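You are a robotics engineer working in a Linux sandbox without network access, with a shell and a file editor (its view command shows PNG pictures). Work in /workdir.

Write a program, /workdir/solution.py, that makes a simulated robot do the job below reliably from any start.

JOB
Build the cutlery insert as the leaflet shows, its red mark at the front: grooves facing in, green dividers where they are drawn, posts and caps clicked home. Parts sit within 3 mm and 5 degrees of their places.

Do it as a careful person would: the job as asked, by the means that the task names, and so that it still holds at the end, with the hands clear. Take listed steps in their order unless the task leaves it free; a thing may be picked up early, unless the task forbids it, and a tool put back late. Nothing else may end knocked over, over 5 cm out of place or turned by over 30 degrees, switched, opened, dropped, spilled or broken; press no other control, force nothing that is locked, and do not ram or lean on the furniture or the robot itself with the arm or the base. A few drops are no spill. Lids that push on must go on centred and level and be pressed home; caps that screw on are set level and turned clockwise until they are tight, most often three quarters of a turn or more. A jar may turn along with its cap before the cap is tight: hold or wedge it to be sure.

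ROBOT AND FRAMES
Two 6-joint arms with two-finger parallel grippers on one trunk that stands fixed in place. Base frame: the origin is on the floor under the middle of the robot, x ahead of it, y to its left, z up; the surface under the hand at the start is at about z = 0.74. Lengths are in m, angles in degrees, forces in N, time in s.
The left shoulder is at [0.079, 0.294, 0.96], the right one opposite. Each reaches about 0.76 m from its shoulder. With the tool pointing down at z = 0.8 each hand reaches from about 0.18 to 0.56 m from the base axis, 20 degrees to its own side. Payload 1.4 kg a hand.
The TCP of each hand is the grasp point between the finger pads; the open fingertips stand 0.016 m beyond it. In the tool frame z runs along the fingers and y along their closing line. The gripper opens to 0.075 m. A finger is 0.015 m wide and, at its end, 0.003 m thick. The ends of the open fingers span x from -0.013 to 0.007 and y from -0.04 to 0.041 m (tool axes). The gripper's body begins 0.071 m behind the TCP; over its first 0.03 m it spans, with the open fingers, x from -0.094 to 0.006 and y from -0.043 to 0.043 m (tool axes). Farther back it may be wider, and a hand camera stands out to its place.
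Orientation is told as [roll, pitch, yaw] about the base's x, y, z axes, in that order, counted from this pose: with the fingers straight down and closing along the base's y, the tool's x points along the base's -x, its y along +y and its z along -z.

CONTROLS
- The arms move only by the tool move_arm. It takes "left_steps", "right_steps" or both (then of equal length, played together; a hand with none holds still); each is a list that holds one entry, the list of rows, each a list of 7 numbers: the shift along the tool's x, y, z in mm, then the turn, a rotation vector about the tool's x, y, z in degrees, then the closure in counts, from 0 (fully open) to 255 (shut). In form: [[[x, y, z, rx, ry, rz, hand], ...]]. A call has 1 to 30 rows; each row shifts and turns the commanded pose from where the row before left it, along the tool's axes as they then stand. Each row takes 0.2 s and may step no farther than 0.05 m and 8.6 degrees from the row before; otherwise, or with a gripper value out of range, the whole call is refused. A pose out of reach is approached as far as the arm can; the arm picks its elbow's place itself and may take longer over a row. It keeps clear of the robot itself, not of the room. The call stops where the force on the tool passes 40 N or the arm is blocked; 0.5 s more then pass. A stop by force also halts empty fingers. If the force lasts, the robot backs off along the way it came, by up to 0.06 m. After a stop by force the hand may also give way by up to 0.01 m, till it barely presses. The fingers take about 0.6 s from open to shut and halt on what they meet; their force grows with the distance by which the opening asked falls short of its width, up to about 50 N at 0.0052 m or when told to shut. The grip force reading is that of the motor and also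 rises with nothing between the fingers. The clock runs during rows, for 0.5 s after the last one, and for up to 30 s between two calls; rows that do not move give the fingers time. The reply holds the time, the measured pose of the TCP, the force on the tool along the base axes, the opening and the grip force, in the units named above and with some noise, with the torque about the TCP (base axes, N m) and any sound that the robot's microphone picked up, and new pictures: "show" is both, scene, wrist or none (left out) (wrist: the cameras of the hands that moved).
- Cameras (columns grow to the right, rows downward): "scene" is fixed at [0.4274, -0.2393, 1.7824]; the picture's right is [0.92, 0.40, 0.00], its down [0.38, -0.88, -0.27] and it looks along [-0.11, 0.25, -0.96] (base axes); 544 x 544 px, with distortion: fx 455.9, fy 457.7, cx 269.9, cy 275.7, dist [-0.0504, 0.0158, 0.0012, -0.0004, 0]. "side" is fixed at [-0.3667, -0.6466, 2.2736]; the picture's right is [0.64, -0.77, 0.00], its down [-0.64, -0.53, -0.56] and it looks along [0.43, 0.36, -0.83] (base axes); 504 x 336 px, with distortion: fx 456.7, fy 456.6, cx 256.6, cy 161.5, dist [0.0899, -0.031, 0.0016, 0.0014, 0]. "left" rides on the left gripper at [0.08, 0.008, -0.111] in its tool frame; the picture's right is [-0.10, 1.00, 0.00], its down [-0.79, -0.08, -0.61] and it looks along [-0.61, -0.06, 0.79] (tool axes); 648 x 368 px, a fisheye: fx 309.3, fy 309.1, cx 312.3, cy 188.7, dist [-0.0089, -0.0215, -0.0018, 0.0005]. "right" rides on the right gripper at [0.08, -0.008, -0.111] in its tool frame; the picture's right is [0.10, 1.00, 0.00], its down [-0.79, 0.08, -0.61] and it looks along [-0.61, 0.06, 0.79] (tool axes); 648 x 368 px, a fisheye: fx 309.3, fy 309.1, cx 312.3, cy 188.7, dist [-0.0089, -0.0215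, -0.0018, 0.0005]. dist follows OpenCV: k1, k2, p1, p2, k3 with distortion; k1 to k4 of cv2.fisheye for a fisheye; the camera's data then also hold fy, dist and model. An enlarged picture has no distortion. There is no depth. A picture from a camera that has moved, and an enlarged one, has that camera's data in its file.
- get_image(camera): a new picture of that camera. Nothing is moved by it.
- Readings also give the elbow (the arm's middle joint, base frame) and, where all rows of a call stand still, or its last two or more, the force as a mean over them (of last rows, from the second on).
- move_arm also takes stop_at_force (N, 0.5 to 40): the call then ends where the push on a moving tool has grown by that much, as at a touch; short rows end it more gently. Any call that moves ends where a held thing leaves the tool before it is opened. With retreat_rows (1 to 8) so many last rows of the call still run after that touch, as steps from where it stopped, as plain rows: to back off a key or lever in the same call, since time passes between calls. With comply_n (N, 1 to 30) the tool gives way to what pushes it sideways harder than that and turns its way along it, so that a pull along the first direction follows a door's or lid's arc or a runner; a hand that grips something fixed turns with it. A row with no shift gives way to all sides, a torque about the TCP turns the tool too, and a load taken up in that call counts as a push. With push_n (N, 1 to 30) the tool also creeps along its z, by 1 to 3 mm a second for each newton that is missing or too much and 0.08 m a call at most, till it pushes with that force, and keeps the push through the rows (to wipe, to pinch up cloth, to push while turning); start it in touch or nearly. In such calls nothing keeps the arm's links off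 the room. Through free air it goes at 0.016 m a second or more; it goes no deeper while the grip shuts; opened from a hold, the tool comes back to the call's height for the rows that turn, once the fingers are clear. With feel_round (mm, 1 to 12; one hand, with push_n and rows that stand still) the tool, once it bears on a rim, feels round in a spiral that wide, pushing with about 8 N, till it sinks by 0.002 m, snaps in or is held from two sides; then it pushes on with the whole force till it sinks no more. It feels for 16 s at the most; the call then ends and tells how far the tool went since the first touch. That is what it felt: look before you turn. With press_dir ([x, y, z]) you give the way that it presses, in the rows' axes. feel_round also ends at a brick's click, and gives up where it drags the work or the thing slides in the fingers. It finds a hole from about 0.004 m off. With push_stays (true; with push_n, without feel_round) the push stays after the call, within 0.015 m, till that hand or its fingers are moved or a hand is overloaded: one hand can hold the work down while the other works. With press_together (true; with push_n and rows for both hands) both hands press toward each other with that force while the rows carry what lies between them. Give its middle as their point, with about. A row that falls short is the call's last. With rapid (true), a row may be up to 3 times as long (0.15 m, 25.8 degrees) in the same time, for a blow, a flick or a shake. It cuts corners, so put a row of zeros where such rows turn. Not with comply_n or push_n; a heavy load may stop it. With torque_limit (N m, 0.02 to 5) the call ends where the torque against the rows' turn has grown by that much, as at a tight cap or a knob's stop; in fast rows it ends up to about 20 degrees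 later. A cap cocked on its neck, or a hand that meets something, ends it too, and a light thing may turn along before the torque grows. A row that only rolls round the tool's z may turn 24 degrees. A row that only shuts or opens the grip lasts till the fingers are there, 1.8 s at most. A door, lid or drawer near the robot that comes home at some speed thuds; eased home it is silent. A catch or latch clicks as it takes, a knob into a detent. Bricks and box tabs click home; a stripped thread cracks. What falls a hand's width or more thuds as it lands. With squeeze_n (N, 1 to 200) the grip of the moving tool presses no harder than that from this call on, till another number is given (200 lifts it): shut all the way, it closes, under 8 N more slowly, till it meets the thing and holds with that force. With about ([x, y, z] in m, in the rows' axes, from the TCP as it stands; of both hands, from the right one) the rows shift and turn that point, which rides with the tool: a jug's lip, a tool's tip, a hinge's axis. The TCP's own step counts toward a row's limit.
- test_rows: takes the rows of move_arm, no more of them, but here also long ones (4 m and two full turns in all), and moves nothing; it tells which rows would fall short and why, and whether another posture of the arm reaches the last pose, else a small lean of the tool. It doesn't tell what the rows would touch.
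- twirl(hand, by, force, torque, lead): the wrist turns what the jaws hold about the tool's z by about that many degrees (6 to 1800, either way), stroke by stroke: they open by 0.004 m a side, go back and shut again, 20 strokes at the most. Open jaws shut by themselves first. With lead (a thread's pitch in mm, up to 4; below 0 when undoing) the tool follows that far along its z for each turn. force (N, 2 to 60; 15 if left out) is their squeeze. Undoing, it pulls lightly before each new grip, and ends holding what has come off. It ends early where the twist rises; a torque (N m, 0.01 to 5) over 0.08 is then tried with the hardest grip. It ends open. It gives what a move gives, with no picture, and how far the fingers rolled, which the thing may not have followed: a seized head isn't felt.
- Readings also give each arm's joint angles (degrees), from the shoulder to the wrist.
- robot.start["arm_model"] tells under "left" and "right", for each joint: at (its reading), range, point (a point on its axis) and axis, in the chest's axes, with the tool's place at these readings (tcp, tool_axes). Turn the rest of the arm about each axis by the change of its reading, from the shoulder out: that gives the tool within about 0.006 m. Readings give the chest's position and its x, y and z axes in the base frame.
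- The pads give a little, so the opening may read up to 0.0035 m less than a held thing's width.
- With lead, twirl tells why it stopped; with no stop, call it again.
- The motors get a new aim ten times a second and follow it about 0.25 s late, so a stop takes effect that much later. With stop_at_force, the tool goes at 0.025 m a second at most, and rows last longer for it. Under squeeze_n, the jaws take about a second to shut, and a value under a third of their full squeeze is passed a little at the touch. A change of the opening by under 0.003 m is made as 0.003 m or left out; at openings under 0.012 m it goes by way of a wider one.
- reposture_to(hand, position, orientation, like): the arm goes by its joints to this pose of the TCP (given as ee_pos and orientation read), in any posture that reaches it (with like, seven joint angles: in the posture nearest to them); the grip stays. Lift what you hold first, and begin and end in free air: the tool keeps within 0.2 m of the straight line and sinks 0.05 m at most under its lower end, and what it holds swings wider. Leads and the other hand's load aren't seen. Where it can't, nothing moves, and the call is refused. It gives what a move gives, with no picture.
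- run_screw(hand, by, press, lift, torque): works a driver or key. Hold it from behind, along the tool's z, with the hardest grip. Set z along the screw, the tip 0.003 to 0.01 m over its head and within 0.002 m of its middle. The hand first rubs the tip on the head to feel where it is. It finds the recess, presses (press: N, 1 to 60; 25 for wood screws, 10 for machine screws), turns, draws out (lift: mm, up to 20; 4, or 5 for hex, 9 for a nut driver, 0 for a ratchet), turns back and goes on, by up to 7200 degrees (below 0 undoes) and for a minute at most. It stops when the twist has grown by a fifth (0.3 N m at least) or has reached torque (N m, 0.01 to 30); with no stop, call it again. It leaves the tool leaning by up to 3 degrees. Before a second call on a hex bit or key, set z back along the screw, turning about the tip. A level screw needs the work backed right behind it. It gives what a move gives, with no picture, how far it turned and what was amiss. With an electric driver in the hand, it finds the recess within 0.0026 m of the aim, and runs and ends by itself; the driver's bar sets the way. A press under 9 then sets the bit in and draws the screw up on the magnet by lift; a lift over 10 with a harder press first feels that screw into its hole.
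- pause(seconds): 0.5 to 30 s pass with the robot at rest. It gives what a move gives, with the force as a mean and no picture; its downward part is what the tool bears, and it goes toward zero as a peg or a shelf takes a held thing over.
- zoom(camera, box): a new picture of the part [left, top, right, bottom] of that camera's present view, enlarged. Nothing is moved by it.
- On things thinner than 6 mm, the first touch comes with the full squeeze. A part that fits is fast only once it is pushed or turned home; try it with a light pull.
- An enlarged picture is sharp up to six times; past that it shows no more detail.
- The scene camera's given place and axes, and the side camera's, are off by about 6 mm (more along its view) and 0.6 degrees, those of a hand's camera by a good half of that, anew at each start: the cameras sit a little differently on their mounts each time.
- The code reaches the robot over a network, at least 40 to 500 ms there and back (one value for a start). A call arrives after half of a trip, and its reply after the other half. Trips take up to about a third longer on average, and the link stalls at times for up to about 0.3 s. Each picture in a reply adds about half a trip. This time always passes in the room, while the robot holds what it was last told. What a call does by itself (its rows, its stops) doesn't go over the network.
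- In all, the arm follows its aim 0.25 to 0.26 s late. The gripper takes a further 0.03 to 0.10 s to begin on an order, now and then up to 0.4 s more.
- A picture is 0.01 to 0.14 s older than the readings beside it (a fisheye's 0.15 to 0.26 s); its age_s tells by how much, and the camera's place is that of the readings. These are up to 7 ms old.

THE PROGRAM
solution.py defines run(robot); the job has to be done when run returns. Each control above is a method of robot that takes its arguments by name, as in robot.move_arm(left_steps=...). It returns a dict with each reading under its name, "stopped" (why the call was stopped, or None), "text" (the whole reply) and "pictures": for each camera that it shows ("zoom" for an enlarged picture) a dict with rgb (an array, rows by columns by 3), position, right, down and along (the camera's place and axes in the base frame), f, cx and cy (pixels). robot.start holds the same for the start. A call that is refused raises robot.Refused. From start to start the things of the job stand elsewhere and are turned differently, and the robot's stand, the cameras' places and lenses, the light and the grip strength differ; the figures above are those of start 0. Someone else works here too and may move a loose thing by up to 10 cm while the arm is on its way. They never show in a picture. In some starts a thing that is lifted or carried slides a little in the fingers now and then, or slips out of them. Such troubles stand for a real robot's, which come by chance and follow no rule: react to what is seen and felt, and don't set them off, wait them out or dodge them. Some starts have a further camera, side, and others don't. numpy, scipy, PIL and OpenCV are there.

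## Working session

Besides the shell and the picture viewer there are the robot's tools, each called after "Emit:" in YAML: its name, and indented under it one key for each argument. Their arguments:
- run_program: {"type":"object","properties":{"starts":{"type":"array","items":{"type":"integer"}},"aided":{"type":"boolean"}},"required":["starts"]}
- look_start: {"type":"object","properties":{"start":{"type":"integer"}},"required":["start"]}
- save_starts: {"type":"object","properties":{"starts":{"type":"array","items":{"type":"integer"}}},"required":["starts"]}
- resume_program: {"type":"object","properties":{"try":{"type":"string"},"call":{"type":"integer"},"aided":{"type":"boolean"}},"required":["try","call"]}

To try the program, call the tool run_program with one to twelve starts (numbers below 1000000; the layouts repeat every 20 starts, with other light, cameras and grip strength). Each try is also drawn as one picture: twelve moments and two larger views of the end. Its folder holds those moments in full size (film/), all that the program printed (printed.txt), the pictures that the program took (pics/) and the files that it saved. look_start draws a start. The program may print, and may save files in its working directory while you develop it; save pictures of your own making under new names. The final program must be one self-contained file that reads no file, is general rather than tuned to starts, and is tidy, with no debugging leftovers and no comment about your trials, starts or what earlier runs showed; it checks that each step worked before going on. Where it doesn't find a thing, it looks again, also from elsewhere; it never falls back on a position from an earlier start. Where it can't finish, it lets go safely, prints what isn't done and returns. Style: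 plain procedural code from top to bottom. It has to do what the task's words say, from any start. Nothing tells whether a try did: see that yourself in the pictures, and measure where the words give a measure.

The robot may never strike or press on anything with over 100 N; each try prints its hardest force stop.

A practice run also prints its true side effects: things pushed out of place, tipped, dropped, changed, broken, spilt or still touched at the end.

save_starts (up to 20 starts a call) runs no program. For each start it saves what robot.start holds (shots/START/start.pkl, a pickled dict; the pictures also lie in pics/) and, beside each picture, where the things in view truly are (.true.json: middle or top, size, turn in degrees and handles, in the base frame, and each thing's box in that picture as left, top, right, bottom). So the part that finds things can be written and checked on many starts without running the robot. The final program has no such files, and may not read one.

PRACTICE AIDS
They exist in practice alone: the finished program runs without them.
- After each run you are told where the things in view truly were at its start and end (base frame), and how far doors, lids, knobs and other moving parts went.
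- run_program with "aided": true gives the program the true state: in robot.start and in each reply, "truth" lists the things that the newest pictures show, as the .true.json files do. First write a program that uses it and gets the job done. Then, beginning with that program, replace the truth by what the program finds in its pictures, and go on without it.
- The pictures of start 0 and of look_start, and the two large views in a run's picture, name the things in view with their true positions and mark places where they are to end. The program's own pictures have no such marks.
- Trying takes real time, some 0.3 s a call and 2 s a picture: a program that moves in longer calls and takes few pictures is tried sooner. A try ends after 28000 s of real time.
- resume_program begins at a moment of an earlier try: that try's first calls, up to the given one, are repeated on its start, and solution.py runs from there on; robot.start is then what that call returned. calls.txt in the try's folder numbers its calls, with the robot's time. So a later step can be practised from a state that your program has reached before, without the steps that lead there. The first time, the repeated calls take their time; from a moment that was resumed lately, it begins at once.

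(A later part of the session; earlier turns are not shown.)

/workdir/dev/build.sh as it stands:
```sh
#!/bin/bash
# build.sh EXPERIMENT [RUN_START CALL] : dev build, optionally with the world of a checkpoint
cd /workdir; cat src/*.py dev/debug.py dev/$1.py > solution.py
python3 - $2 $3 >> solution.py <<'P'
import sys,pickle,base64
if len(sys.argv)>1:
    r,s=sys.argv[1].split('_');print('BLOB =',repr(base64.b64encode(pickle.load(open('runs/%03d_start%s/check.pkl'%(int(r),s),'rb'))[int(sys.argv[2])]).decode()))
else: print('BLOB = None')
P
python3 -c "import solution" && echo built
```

```bash
cd /workdir && cat src/80_handle.py dev/debug.py
```

```text
# ---------------------------------------------------------------- taking and placing a part

AIMS = 0.9 * MM * np.array([(0, 0), (0, 0), (1, 0), (-1, 0), (0, 1), (0, -1), (1, 1), (-1, -1), (1, -1), (-1, 1),
                            (2, 0), (-2, 0), (0, 2), (0, -2)])


def both_views(arm, part):
    """The part as the idle hand and this hand see it."""
    return [look(other(arm), part_room(part, raised(part.pose, -0.02), 0.06)), look(arm)]


def in_sight(part, views):
    return sum(len(visible_edges(view, [part], np.eye(4))[0]) for view in views) >= 20


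def check_hold(arm):
    """Measures with both hands' cameras how the part lies in the fingers."""
    part, doubts = arm.part, (spread(1.2, 0.7, 1.2, 1, 1.5, 1), spread(5, 1.5, 5, 3, 8, 3), spread(12, 1, 12, 2, 20, 2))
    if arm.opening < 2 * MM:
        raise Trouble(f'the {part.kind} has slipped out of the fingers')
    views = both_views(arm, part)
    if not fit_part(part, views, [(part.pose, true_tool(arm), doubt) for doubt in doubts]) and in_sight(part, views):
        raise Trouble(f'the {part.kind} is not to be seen in the fingers')
    arm.held = inv(true_tool(arm)) @ part.pose


def check_place(arm, part):
    """Measures where a part is: with this hand's camera, and with the others if it is hidden from that."""
    views, doubts = [], [spread(1, 1, 0.3, 0.7, 0.7, 1.5), spread(5, 5, 0.3, 0.7, 0.7, 1.5)]
    if part.pose[2, 2] < 0.99 or holder():
        sway = min(0.05 / part.shape.half[0], 1.5)
        doubts = [spread(1.5, 1.5, 1.5, 1.5, sway, sway)]
    for camera in (arm.hand, other(arm).hand, 'scene'):
        views.append(view_from(camera, part_room(part, part.pose, 0.06)) if views else look(arm))
        if in_sight(part, views):
            if fit_part(part, views, [(part.pose, part.pose, doubt) for doubt in doubts], 0.4):
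                return
            raise Trouble(f'the {part.kind} is not where it was')


def grasp(part, way, goal):
    """Closes a hand that hovers near a part on it, with the tool at the goal."""
    arm = way.arm
    glide(arm, goal)
    look(arm)
    steer(arm, goal, np.eye(4), np.diag(1 / spread(1, 1, 1.2, 1.5, 1.5, 1.5)))
    set_fingers(arm, 0)
    note('gripped', round(arm.opening / MM, 1), mmdeg(untwist(inv(goal) @ true_tool(arm))))
    if abs(arm.opening / MM - way.width + 1.5) > 3.5:
        set_fingers(arm, way.opening)
        glide(arm, drawn_off(true_tool(arm), part.pose, 0.04), 0.008, False)
        raise Trouble(f'the fingers missed the {part.kind}')
    error = untwist(inv(true_tool(arm)) @ goal)
    arm.part, arm.width, arm.held = part, way.width, twist(error * (1, 0, 1, 0, 1, 0)) @ inv(way.grip)


def take(part, way):
    """Takes a part from where it stands or lies."""
    arm, start = way.arm, part.pose
    watch(other(arm))
    set_fingers(arm, way.opening)
    height = part.shape.top - way.grip[2, 3] + 0.03 if start[2, 2] > 0.98 else 0.05
    travel(arm, joints_for(arm, drawn_off(start @ way.grip, start, max(height, 0.02))))
    check_place(arm, part)
    grasp(part, way, part.pose @ way.grip)
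    glide(arm, drawn_off(true_tool(arm), start, 0.028), 0.006)
    check_hold(arm)


def hand_over(part, carry):
    """Passes the held part to the other hand in mid-air."""
    giver, arm, back = carry.giver.arm, carry.arm, pose((0, 0, -0.06))
    watch(arm)
    travel(giver, joints_for(giver, carry.meeting @ inv(giver.held)))
    check_hold(giver)
    set_fingers(arm, carry.opening)
    travel(arm, joints_for(arm, part.pose @ carry.grip @ back))
    close_up(part)
    check_place(arm, part)
    grasp(part, carry, part.pose @ carry.grip)
    giver.part = None
    set_fingers(giver, carry.giver.opening)
    glide(giver, true_tool(giver) @ back, 0.008)
    watch(giver)
    check_hold(arm)


def height_over(part, frame):
    """How far the higher end of the part stands above a frame."""
    half = part.shape.half[0]
    return apply(part.pose, [(-half, 0, 0), (half, 0, 0)])[:, 2].max() - frame[2, 3]


def land(arm, mouth, depth):
    """Lines the held part up over the mouth and lowers it by the shoulder alone."""
    half = arm.part.shape.half[0]
    down = point_slopes(arm, arm.held[:3, 3])[:3, 1]
    shear = np.eye(6)
    shear[:2, 2] = -down[:2] / down[2]
    axes = np.kron(np.eye(2), turn('z', -np.arctan2(mouth[1, 0], mouth[0, 0]) / DEG))
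    weights = np.diag(1 / spread(0.55, 0.55, 1.8, 1.2, min(1.2, 0.07 / half), min(1.2, 0.035 / half))) @ axes @ shear
    if arm.part.kind == 'cap':
        weights[5] = 0
    hover = pose(down / down[2] * (4 * MM + half / 100 + 5 * MM * norm(mouth[:2, 2]))) @ mouth
    for _ in range(4):
        if steer(arm, hover, arm.held, weights):
            break
        look(arm)
    if abs(weights @ offset(hover, arm.part.pose)).max() > 5:
        raise Trouble(f'the {arm.part.kind} cannot be lined up')
    note('hover', axes @ shear @ mmdeg(offset(mouth, arm.part.pose)), arm.q.round())
    for extra in (0, 0.003, 0.005):
        follow(arm, [arm.q + np.eye(6)[1] * (mouth[2, 3] - depth - extra - arm.part.pose[2, 3]) / down[2]], False)
        note('landed', round(-height_over(arm.part, mouth) / MM, 1), mmdeg(offset(mouth, arm.part.pose)), world.reply[arm.hand + '_contact_force'])
        if height_over(arm.part, mouth) < -0.6 * depth:
            break


def enter(carry):
    """Brings the held part's lower end into its slots or hole, aiming a little aside if it lands on the rim."""
    arm, depth = carry.arm, min(carry.place.entry * 0.8, 7 * MM)
    for aim in AIMS:
        glide(arm, raised(carry.mouth, 0.007) @ inv(arm.held))
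        check_hold(arm)
        land(arm, pose((*aim, 0)) @ carry.mouth, depth)
        check_hold(arm)
        note('seen in', round(-height_over(arm.part, carry.mouth) / MM, 1), mmdeg(offset(carry.mouth, arm.part.pose)))
        if height_over(arm.part, carry.mouth) < -0.36 * depth and not astray(arm.part, carry.mouth):
            return
        glide(arm, raised(true_tool(arm), 0.016), 0.006, False)
        check_hold(arm)
    raise Trouble(f'the {arm.part.kind} does not go in')


def lead_for_push(arm, point, slant=0):
    """By how much each joint has to be led for a point of the tool to push down with a newton, and a little ahead."""
    force = np.r_[slant * true_tool(arm)[:2, 2], -1]
    return force @ point_slopes(arm, point)[:3] / DEG / STIFFNESS


def press(arm, point, forces):
    """Gives short pushes with a point of the tool, each harder than the last. Tells whether something snapped home."""
    start, lead, snaps = arm.q, lead_for_push(arm, point, 0.3), world.snaps
    for force in forces:
        rows = rows_needed(untwist(inv(links(arm.hand, start)[6]) @ links(arm.hand, start + lead * force)[6]) * 1.05)
        ramp = [start + lead * f for f in np.linspace(0, force, max(rows, 4) + 1)]
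        with suppress(Trouble):  # a far push may count as a blocked arm, which ends it as well
            send(arm, ramp[1:] + ramp[::-1])
        note('pressed', force, rows, world.snaps > snaps, world.reply[arm.hand + '_contact_force'], (arm.q - start).round(1))
        if world.snaps > snaps:
            break
    return world.snaps > snaps


def right_up(carry):
    """Stands a leaning part up in the mouths of its slots between loosening fingers, so that it slides in."""
    arm, tool = carry.arm, true_tool(carry.arm)
    close_up(arm.part); part = arm.part
    arm.part = None
    near = -np.sign(tool[0, 1])
    tip = apply(tool, np.array([-1, near * carry.width / 2, 16]) * MM)
    push = carry.end[0, 3] - carry.width / 2 * MM + 1.5 * MM - tip[0]

    def step(share, tilt):
        opening = max(carry.width, 10) + 13 * share
        return opening, pose(tip + (push * share, 0, 0), turn('y', -tilt * share) @ tool[:3, :3]) @ pose(
            np.array([1, -near * opening / 2, -16]) * MM)

    tilt = min(range(0, 21, 2), key=lambda tilt: strain(arm, step(1, tilt)[1]) + tilt / 2)
    for share in (0.25, 0.5, 0.75, 1):
        opening, goal = step(share, tilt)
        set_fingers(arm, opening)
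        glide(arm, goal, 0.003, False)
        note('right_up', tilt, round(push / MM), mmdeg(offset(goal, true_tool(arm))), arm.q.round())
        close_up(part)
    steer(arm, goal, np.eye(4), np.diag(1 / spread(1, 3, 3, 3, 3, 3)))


def put(part, carry):
    arm, place = carry.arm, carry.place
    travel(arm, joints_for(arm, raised(carry.mouth, 0.02) @ inv(arm.held)))
    check_hold(arm)
    if any(place.leans):
        carry = best_carry(part, ways_to_take(part), amended(place, frame=carry.end, turns=(0,))) or carry
    if not place.entry:
        glide(arm, raised(carry.end, 0.004) @ inv(arm.held))
        look(arm)
        steer(arm, raised(carry.end, 0.004), arm.held, np.diag(1 / spread(2, 2, 2, 0.7, 0.7, 4)))
        glide(arm, raised(carry.end, -0.001) @ inv(arm.held), 0.005, False)
    else:
        snaps = world.snaps
        enter(carry)
        if carry.lean:
            right_up(carry)
        elif part.kind not in CLICKING:
            glide(arm, raised(carry.release, -0.002) @ inv(arm.held), 0.005, False)
        elif place.final:
            part.clicked = world.snaps > snaps or press(arm, arm.held[:3, 3], (20, 26, 32))
    note('seated', mmdeg(offset(carry.end, part.pose)), world.reply[arm.hand + '_contact_force'])
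    arm.part, part.home, part.fallen = None, place_for(carry.end, place.entry / MM, final=place.final), False
    set_fingers(arm, opening_for(carry.width))
    tool = true_tool(arm)
    glide(arm, raised(tool, max(part.pose[2, 3] + part.shape.top + 0.03 - tool[2, 3], 0.005)))
    check_put(arm, part)


def check_put(arm, part):
    """Measures where a part has come to rest."""
    last, end = part.pose, part.home.frame
    part.pose, loose, wide = end, spread(2, 2, 3, 2, 2, 2), spread(3, 3, 12, 6, 5, 3)
    close = spread(0.5, 0.5, 2, 0.5, 0.6, 0.3) if part.home.entry else spread(1.5, 1.5, 0.5, 0.3, 0.3, 1.5)
    guesses, views = [(end, end, close), (last, last, loose), (end, end, wide), (last, last, wide)], both_views(arm, part)
    seen = fit_part(part, views, guesses, 0.35)
    if in_sight(part, views) and not seen or part.home.entry and (astray(part, end) or not seen):
        raise Trouble(f'the {part.kind} is not where it was put')
    note('put', part.kind, mmdeg(offset(part.pose, end)))


def move(part, carry):
    checkpoint()
    note('carry', part.kind, carry.arm.hand, round(carry.cost, 1), 'lean', carry.lean, 'w', carry.width, 'grip', carry.grip[:3, 3] / MM, Rotation.from_matrix(carry.grip[:3, :3] @ DOWN).as_euler('ZYX', True), 'to', carry.end[:2, 3] / MM)
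    world.busy = part
    if not holder():
        take(part, carry.giver or carry)
    if carry.giver:
        note('! handover', carry.giver.width, mmdeg(untwist(carry.giver.grip)).round(), mmdeg(untwist(carry.meeting)).round())
        hand_over(part, carry)
    put(part, carry)


# ---------------------------------------------------------------- working with the shut fingertips

def top_of(part, way):
    """The middle of a part's upper side, whichever that is. To draw a long part some way, a point near its hind end."""
    if any(way) and part.kind != 'cap':
        points, ahead = apply(part.pose, part.shape.dots), way / norm(way)
        hind = points[points @ ahead < (points @ ahead).min() + 0.006]
        return np.r_[hind.mean(0)[:2] + 0.014 * ahead[:2], hind[:, 2].max()]
    return apply(part.pose, (0, 0, part.shape.top * (part.pose[2, 2] > 0)))


def plan_touch(part, way=(0, 0, 0)):
    """The handiest way to bring the fingertips down on the part's top, or behind its far rim to draw it some way.

    A post is touched with its stud between them. Gives the arm, the point of its tool that touches and the
    tool's frames over the part, at it and at the end of the way; or None.
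    """
    options, stud = [], part.kind == 'post' and not any(way)
    top = top_of(part, way) - (0, 0, stud * MM)
    for arm, yaw, tilt, roll, beyond in product(world.arms.values(), (0, -15, 15), range(2, 58, 5),
                                                (0,) if stud else (0, -90, 90), (22, 19, 17) if any(way) else (0,)):
        ahead = top - shoulder(arm)
        heading = np.arctan2(ahead[1], ahead[0]) / DEG + yaw
        tip = np.array([-1 if roll else 6 - 2.5 * stud, np.sign(roll) * 3, 16]) * MM
        tool = tool_frame(top + turn('z', heading)[:, 0] * beyond * MM, heading, tilt)
        tool = tool @ pose(rotation=turn('z', -roll)) @ pose(-tip)
        tools = pose([(0, 0, 0.02), (0, 0, -beyond * MM / 6), np.add(way, (0, 0, -beyond * MM / 6))]) @ tool
        cost = strain(arm, tools).max() + (tilt / 30) ** 2 + abs(yaw) / 30 + abs(roll) / 90 - beyond / 2
        if cost < np.inf and turn('z', heading)[:, 0] @ way <= -0.5 * norm(way):
            options.append((cost, arm, tip, tools))
    for _, arm, tip, tools in sorted(options, key=first):
        if clearance(raised(tools, 0.003), hand_dots(0), part).min() > 1.5 * MM:
            return arm, tip, tools
    return None


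def touch(part, way=(0, 0, 0)):
    """Brings the shut fingertips to the part. Gives the arm and the point of its tool that touches."""
    plan, world.busy = plan_touch(part, way), part
    if not plan:
        raise Trouble(f'no fingertip reaches the {part.kind}')
    (arm, tip, tools), top, stud = plan, top_of(part, way), part.kind == 'post' and not any(way)
    note('touch', part.kind, arm.hand, joints_for(arm, tools[1]).round(), (apply(tools[1], tip) - top) / MM)
    watch(other(arm))
    set_fingers(arm, 14 * stud)
    travel(arm, joints_for(arm, tools[0]))
    check_place(arm, part)
    shift = pose(top_of(part, way) - top)
    hover = raised(shift @ tools[0], -0.016)
    glide(arm, hover)
    look(arm)
    if stud:
        steer(arm, raised(hover, -0.006), np.eye(4), np.diag(1 / spread(1, 1, 1.3, 3, 3, 3)))
        set_fingers(arm, 0)
        note('stud', arm.opening / MM, mmdeg(offset(shift @ tools[1], true_tool(arm))))
        if abs(arm.opening - 6 * MM) > 3 * MM:
            raise Trouble("the fingers missed the post's stud")
    else:
        steer(arm, hover, np.eye(4), np.diag(1 / spread(1, 1, 2, 3, 3, 3)))
        glide(arm, raised(shift @ tools[1], -0.002), 0.004, False)
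    return arm, tip


def drag(part, way):
    """Draws a part over the board with the fingertips on its far rim."""
    checkpoint()
    arm, tip = touch(part, way)
    start = true_tool(arm)
    close_up(part)
    push = 1.5 * lead_for_push(arm, tip)
    shares = np.linspace(0, 1, int(norm(way) / 0.005) + 2)
    follow(arm, [joints_for(arm, pose(way * share) @ start) + push for share in shares], False)
    moved = apply(true_tool(arm), tip) - apply(start, tip)
    note('dragged', way / MM, moved / MM, world.reply[arm.hand + '_contact_force'])
    close_up(part)
    glide(arm, raised(true_tool(arm), 0.025), 0.006, False)
    guesses = [pose(moved * (share, share, 0)) @ part.pose for share in (1, 0.7, 0.4, 0)]
    if part.fallen:
        part.pose = guesses[0]
        back_off()
        find_again(part)
    elif not fit_part(part, both_views(arm, part), [(guess, guess, spread(5, 5, 0.1, 0.1, 0.1, 0.1)) for guess in guesses]):
        raise Trouble(f'the {part.kind} is not where it was drawn')
    part.home = place_for(part.pose)
    note('cap at', part.pose[:3, 3] / MM)


def draw_clear(part):
    """Draws a part that no hand can take toward the robot, along one of its own axes. Tells whether there was a way."""
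    axes = [axis * (1, 1, 0) / norm(axis[:2]) for axis in np.r_[part.pose[:3, :3].T, -part.pose[:3, :3].T] if norm(axis[:2]) > 0.7]
    for length, axis in product((0.05, 0.03, 0.015), sorted(axes, key=first)):
        room = clearance(pose(np.outer(np.linspace(0, length, 8), axis)) @ part.pose, part.shape.dots, part)
        if room.min() > min(room[0], 0) - 2 * MM and plan_touch(part, axis * length):
            drag(part, axis * length)
            return True
    return False


# ---- development only
import pickle, time
np.set_printoptions(precision=2, suppress=True, linewidth=170)
LOG = []
class Spy:
    def __init__(self, robot):
        self.r = robot; self.start = robot.start; self.Refused = robot.Refused; self.n = 0; self.z = 0
    def __getattr__(self, name):
        def f(**k):
            r = getattr(self.r, name)(**k); self.n += 1
            if name == 'zoom': self.z += 1; r['pictures']['zoom']['n'] = self.z
            else:
                LOG.append(dict(k='call', n=self.n, name=name, args={a: b for a, b in k.items() if not a.endswith('steps')}, text=r['text'], stopped=r['stopped'], truth=r.get('truth')))
            return r
        return f
def note(*a):
    LOG.append(dict(k='note', n=world.robot.n, text=' '.join(str(x) for x in a)))
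def keep(k, **e): LOG.append(dict(k=k, n=world.robot.n, **e))
def mmdeg(six): return np.r_[six[:3] / MM, six[3:] / DEG]
_align = align
def align(views, parts, pivot, doubt):
    t = time.process_time(); shift, cov, score = _align(views, parts, pivot, doubt)
    keep('fit', what=getattr(parts[0], 'kind', 'fingers') if len(parts) == 1 else 'kit', score=score, six=mmdeg(untwist(inv(pivot) @ shift @ pivot)), sd=mmdeg(np.sqrt(np.diag(cov))), prior=mmdeg(np.sqrt(np.diag(doubt))), t=time.process_time() - t,
         views=[(v.picture.get('n'), to_pixels(v.picture, apply(inv(v.frame) @ shift, visible_edges(v, parts, shift)[0])).astype(np.float16), v.frame) for v in views], pose=shift @ parts[0].pose)
    return shift, cov, score
def dump():
    pickle.dump(LOG, open('log.pkl', 'wb')); pickle.dump(CHECK, open('check.pkl', 'wb'))
def kit_truth(robot):
    t = [t for t in robot.start['truth'] if t['name'] == 'pale long divider']; g = [t for t in robot.start['truth'] if t['name'] == 'green cross divider']
    return np.array([t[0]['centre'][0], g[0]['centre'][1] + .212, .752])
def close_up(part):
    arm = [a for a in world.arms.values() if a.part is part] or [min(world.arms.values(), key=lambda a: norm(true_tool(a)[:3, 3] - part.pose[:3, 3]))]
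    o = other(arm[0]); enlarge(o.hand, true_camera(o), part_room(part, raised(part.pose, -.015), .015)); note('close-up', world.robot.z)
CHECK = {}
def checkpoint():
    d = {k: v for k, v in vars(world).items() if k not in ('robot', 'reply')}
    d['cameras'] = {k: dict(p, rgb=np.zeros(p['rgb'].shape[:2] + (0,))) for k, p in world.cameras.items()}
    CHECK[world.robot.n] = pickle.dumps(d); note('checkpoint', world.robot.n, 'calls+zooms')
def restore(robot, blob):
    import base64
    vars(world).update(pickle.loads(base64.b64decode(blob))); world.robot = Spy(robot); world.reply = robot.start
    for p in world.parts: p.shape = SHAPES[p.kind]; p.fallen = getattr(p, 'fallen', False)
```

```bash
cd /workdir && cp -r src /tmp/src_c9a && dev/build.sh x4 && cat dev/st.py dev/t16.py
```

```text
built
"""summary of runs: python3 dev/st.py 18 [-v]"""
import sys,pickle,glob,re,numpy as np
np.set_printoptions(precision=1,suppress=True,linewidth=190)
for d in sorted(glob.glob('runs/%03d_start*'%int(sys.argv[1]))):
    try: L=pickle.load(open(d+'/log.pkl','rb'))
    except Exception: print(d,'no log');continue
    out=[];what='';tries=0;press=[];steers=[];held=False;calls=[e for e in L if e['k']=='call']
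    for i,e in enumerate(L):
        if e['k']=='note':
            t=e['text']
            if t.startswith('carry'): what=' '.join(t.split(' grip')[0].split()[1:]).replace('lean 0 ','')+' to'+t.split(' to')[1].replace(' ','');tries=0
            if t.startswith('gripped'): held=True
            if t.startswith('seated'):
                held=False
                if tries>1: out.append(f"n{e['n']} {what}: {tries} landings")
            if t.startswith('! trouble'): held=False
            if t.startswith('seen in'): tries+=1
            if t.startswith('pressed') and 'True' in t: press.append(what[0]+t.split()[1])
            if t.startswith(('TROUBLE','touch','travel','!')) and (e['n']>18 or 'found' not in t) and 'arm was stopped: stopped' not in t and not (t.startswith('touch cap') and ' -' in t[:18]): out.append(f"n{e['n']} {' '.join(t.split())[:90]}")
        if e['k']=='fit' and held and e['what']!='kit' and e['score']>.25 and (abs(e['six'][:3]).max()>3.5 or abs(e['six'][3:]).max()>4): out.append(f"n{e['n']} [{i}] {what}: shift {e['six']} {e['score']:.2f}")
        if e['k']=='fit' and e['score']<.33 and e['what']=='kit' and L[i-1]['k']=='fit' and L[i-1]['score']<.33: out.append(f"n{e['n']} [{i}] weak {e['what']} {e['score']:.2f}")
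        if e['k']=='call' and (e['stopped'] or 'heard' in e['text'] and 'snap' not in e['text']): out.append(f"n{e['n']} {what}: {str(e['stopped']).split('): ')[-1][:32]} {re.findall('heard.*',e['text'])}"[:150])
    print(d[5:],'calls',calls[-1]['n'],'nudges',sum(e['k']=='steer' for e in L),' '.join(press))
    for o in out[:int(sys.argv[2]) if len(sys.argv)>2 else 12]: print('    ',o)
import pickle,glob,re,numpy as np
np.set_printoptions(precision=1,suppress=True,linewidth=170)
P={};S={}
for d in sorted(glob.glob('/workdir/runs/0[23][0-9]_start*')):
    try: L=pickle.load(open(d+'/log.pkl','rb'))
    except Exception: continue
    kind=None
    for e in L:
        if e['k']!='note': continue
        t=e['text']
        if t.startswith('carry'): kind=re.match(r'carry (.*) (left|right)',t)[1]; lean='lean 0' not in t
        if t.startswith('put '):
            v=np.array(re.findall(r'\[([^\]]*)\]',t)[0].split(),float);P.setdefault(kind,[]).append(v)
            if np.hypot(*v[:2])>2.6 or abs(v[2])>2 or abs(v[3:5]).max()>2.5 or (abs(v[5])>2.5 and kind!='cap'): print(d[-11:],e['n'],t)
        if t.startswith('seen in'):
            h=float(t.split()[2]);v=np.array(re.findall(r'\[([^\]]*)\]',t)[0].split(),float)
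            if h>2.6 and np.hypot(*v[:2])>2.5: print('   ',d[-11:],e['n'],kind,lean,t)
```

Emit:
run_program:
  starts: [80]

```text
start 80: the program ran to its end; ended at 995 s after 774 calls; force stops 0; side effects: none; picture: runs/036_start80/film.png
truly, at the start (base frame, m): long dark wall middle [0.42, 0.362, 0.777], turned 0.0 degrees; short dark wall middle [0.39, 0.28, 0.777], turned 0.0 degrees; long dark wall middle [0.42, 0.321, 0.777], turned 0.0 degrees; short dark wall middle [0.39, 0.239, 0.777], turned 0.0 degrees; pale long divider middle [0.39, -0.28, 0.777], turned 0.0 degrees; pale long divider middle [0.39, -0.321, 0.777], turned 0.0 degrees; pale long divider middle [0.39, -0.362, 0.777], turned 0.0 degrees; green cross divider middle [0.28, -0.212, 0.777], turned -90.0 degrees; green cross divider middle [0.325, -0.212, 0.777], turned -90.0 degrees; green cross divider middle [0.37, -0.212, 0.777], turned -90.0 degrees; green cross divider middle [0.415, -0.212, 0.777], turned -90.0 degrees; green cross divider middle [0.46, -0.212, 0.777], turned -90.0 degrees; slotted corner post middle [0.285, 0.192, 0.786], turned -90.0 degrees; black post cap middle [0.55, 0.128, 0.758], turned -60.0 degrees; slotted corner post middle [0.347, 0.192, 0.786], turned -90.0 degrees; black post cap middle [0.555, 0.017, 0.758], turned -69.0 degrees
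truly, at the end (base frame, m): long dark wall middle [0.281, 0.0, 0.787], turned -90.0 degrees; short dark wall middle [0.389, 0.138, 0.787], turned -180.0 degrees; long dark wall middle [0.497, 0.0, 0.787], turned 90.0 degrees; short dark wall middle [0.389, -0.138, 0.787], turned 0.0 degrees; pale long divider middle [0.388, 0.069, 0.787], turned 0.0 degrees; pale long divider middle [0.389, 0.0, 0.787], turned 0.0 degrees; pale long divider middle [0.389, -0.07, 0.787], turned 0.0 degrees; green cross divider middle [0.441, 0.104, 0.787], turned -90.0 degrees; green cross divider middle [0.441, -0.034, 0.787], turned -90.0 degrees; green cross divider middle [0.389, 0.034, 0.787], turned -90.0 degrees; green cross divider middle [0.336, 0.104, 0.787], turned -90.0 degrees; green cross divider middle [0.336, -0.104, 0.787], turned -90.0 degrees; slotted corner post middle [0.497, -0.138, 0.786], turned -90.0 degrees; black post cap middle [0.497, 0.138, 0.819], turned -59.0 degrees; slotted corner post middle [0.497, 0.138, 0.786], turned -90.0 degrees; black post cap middle [0.281, 0.138, 0.819], turned -71.0 degrees
```

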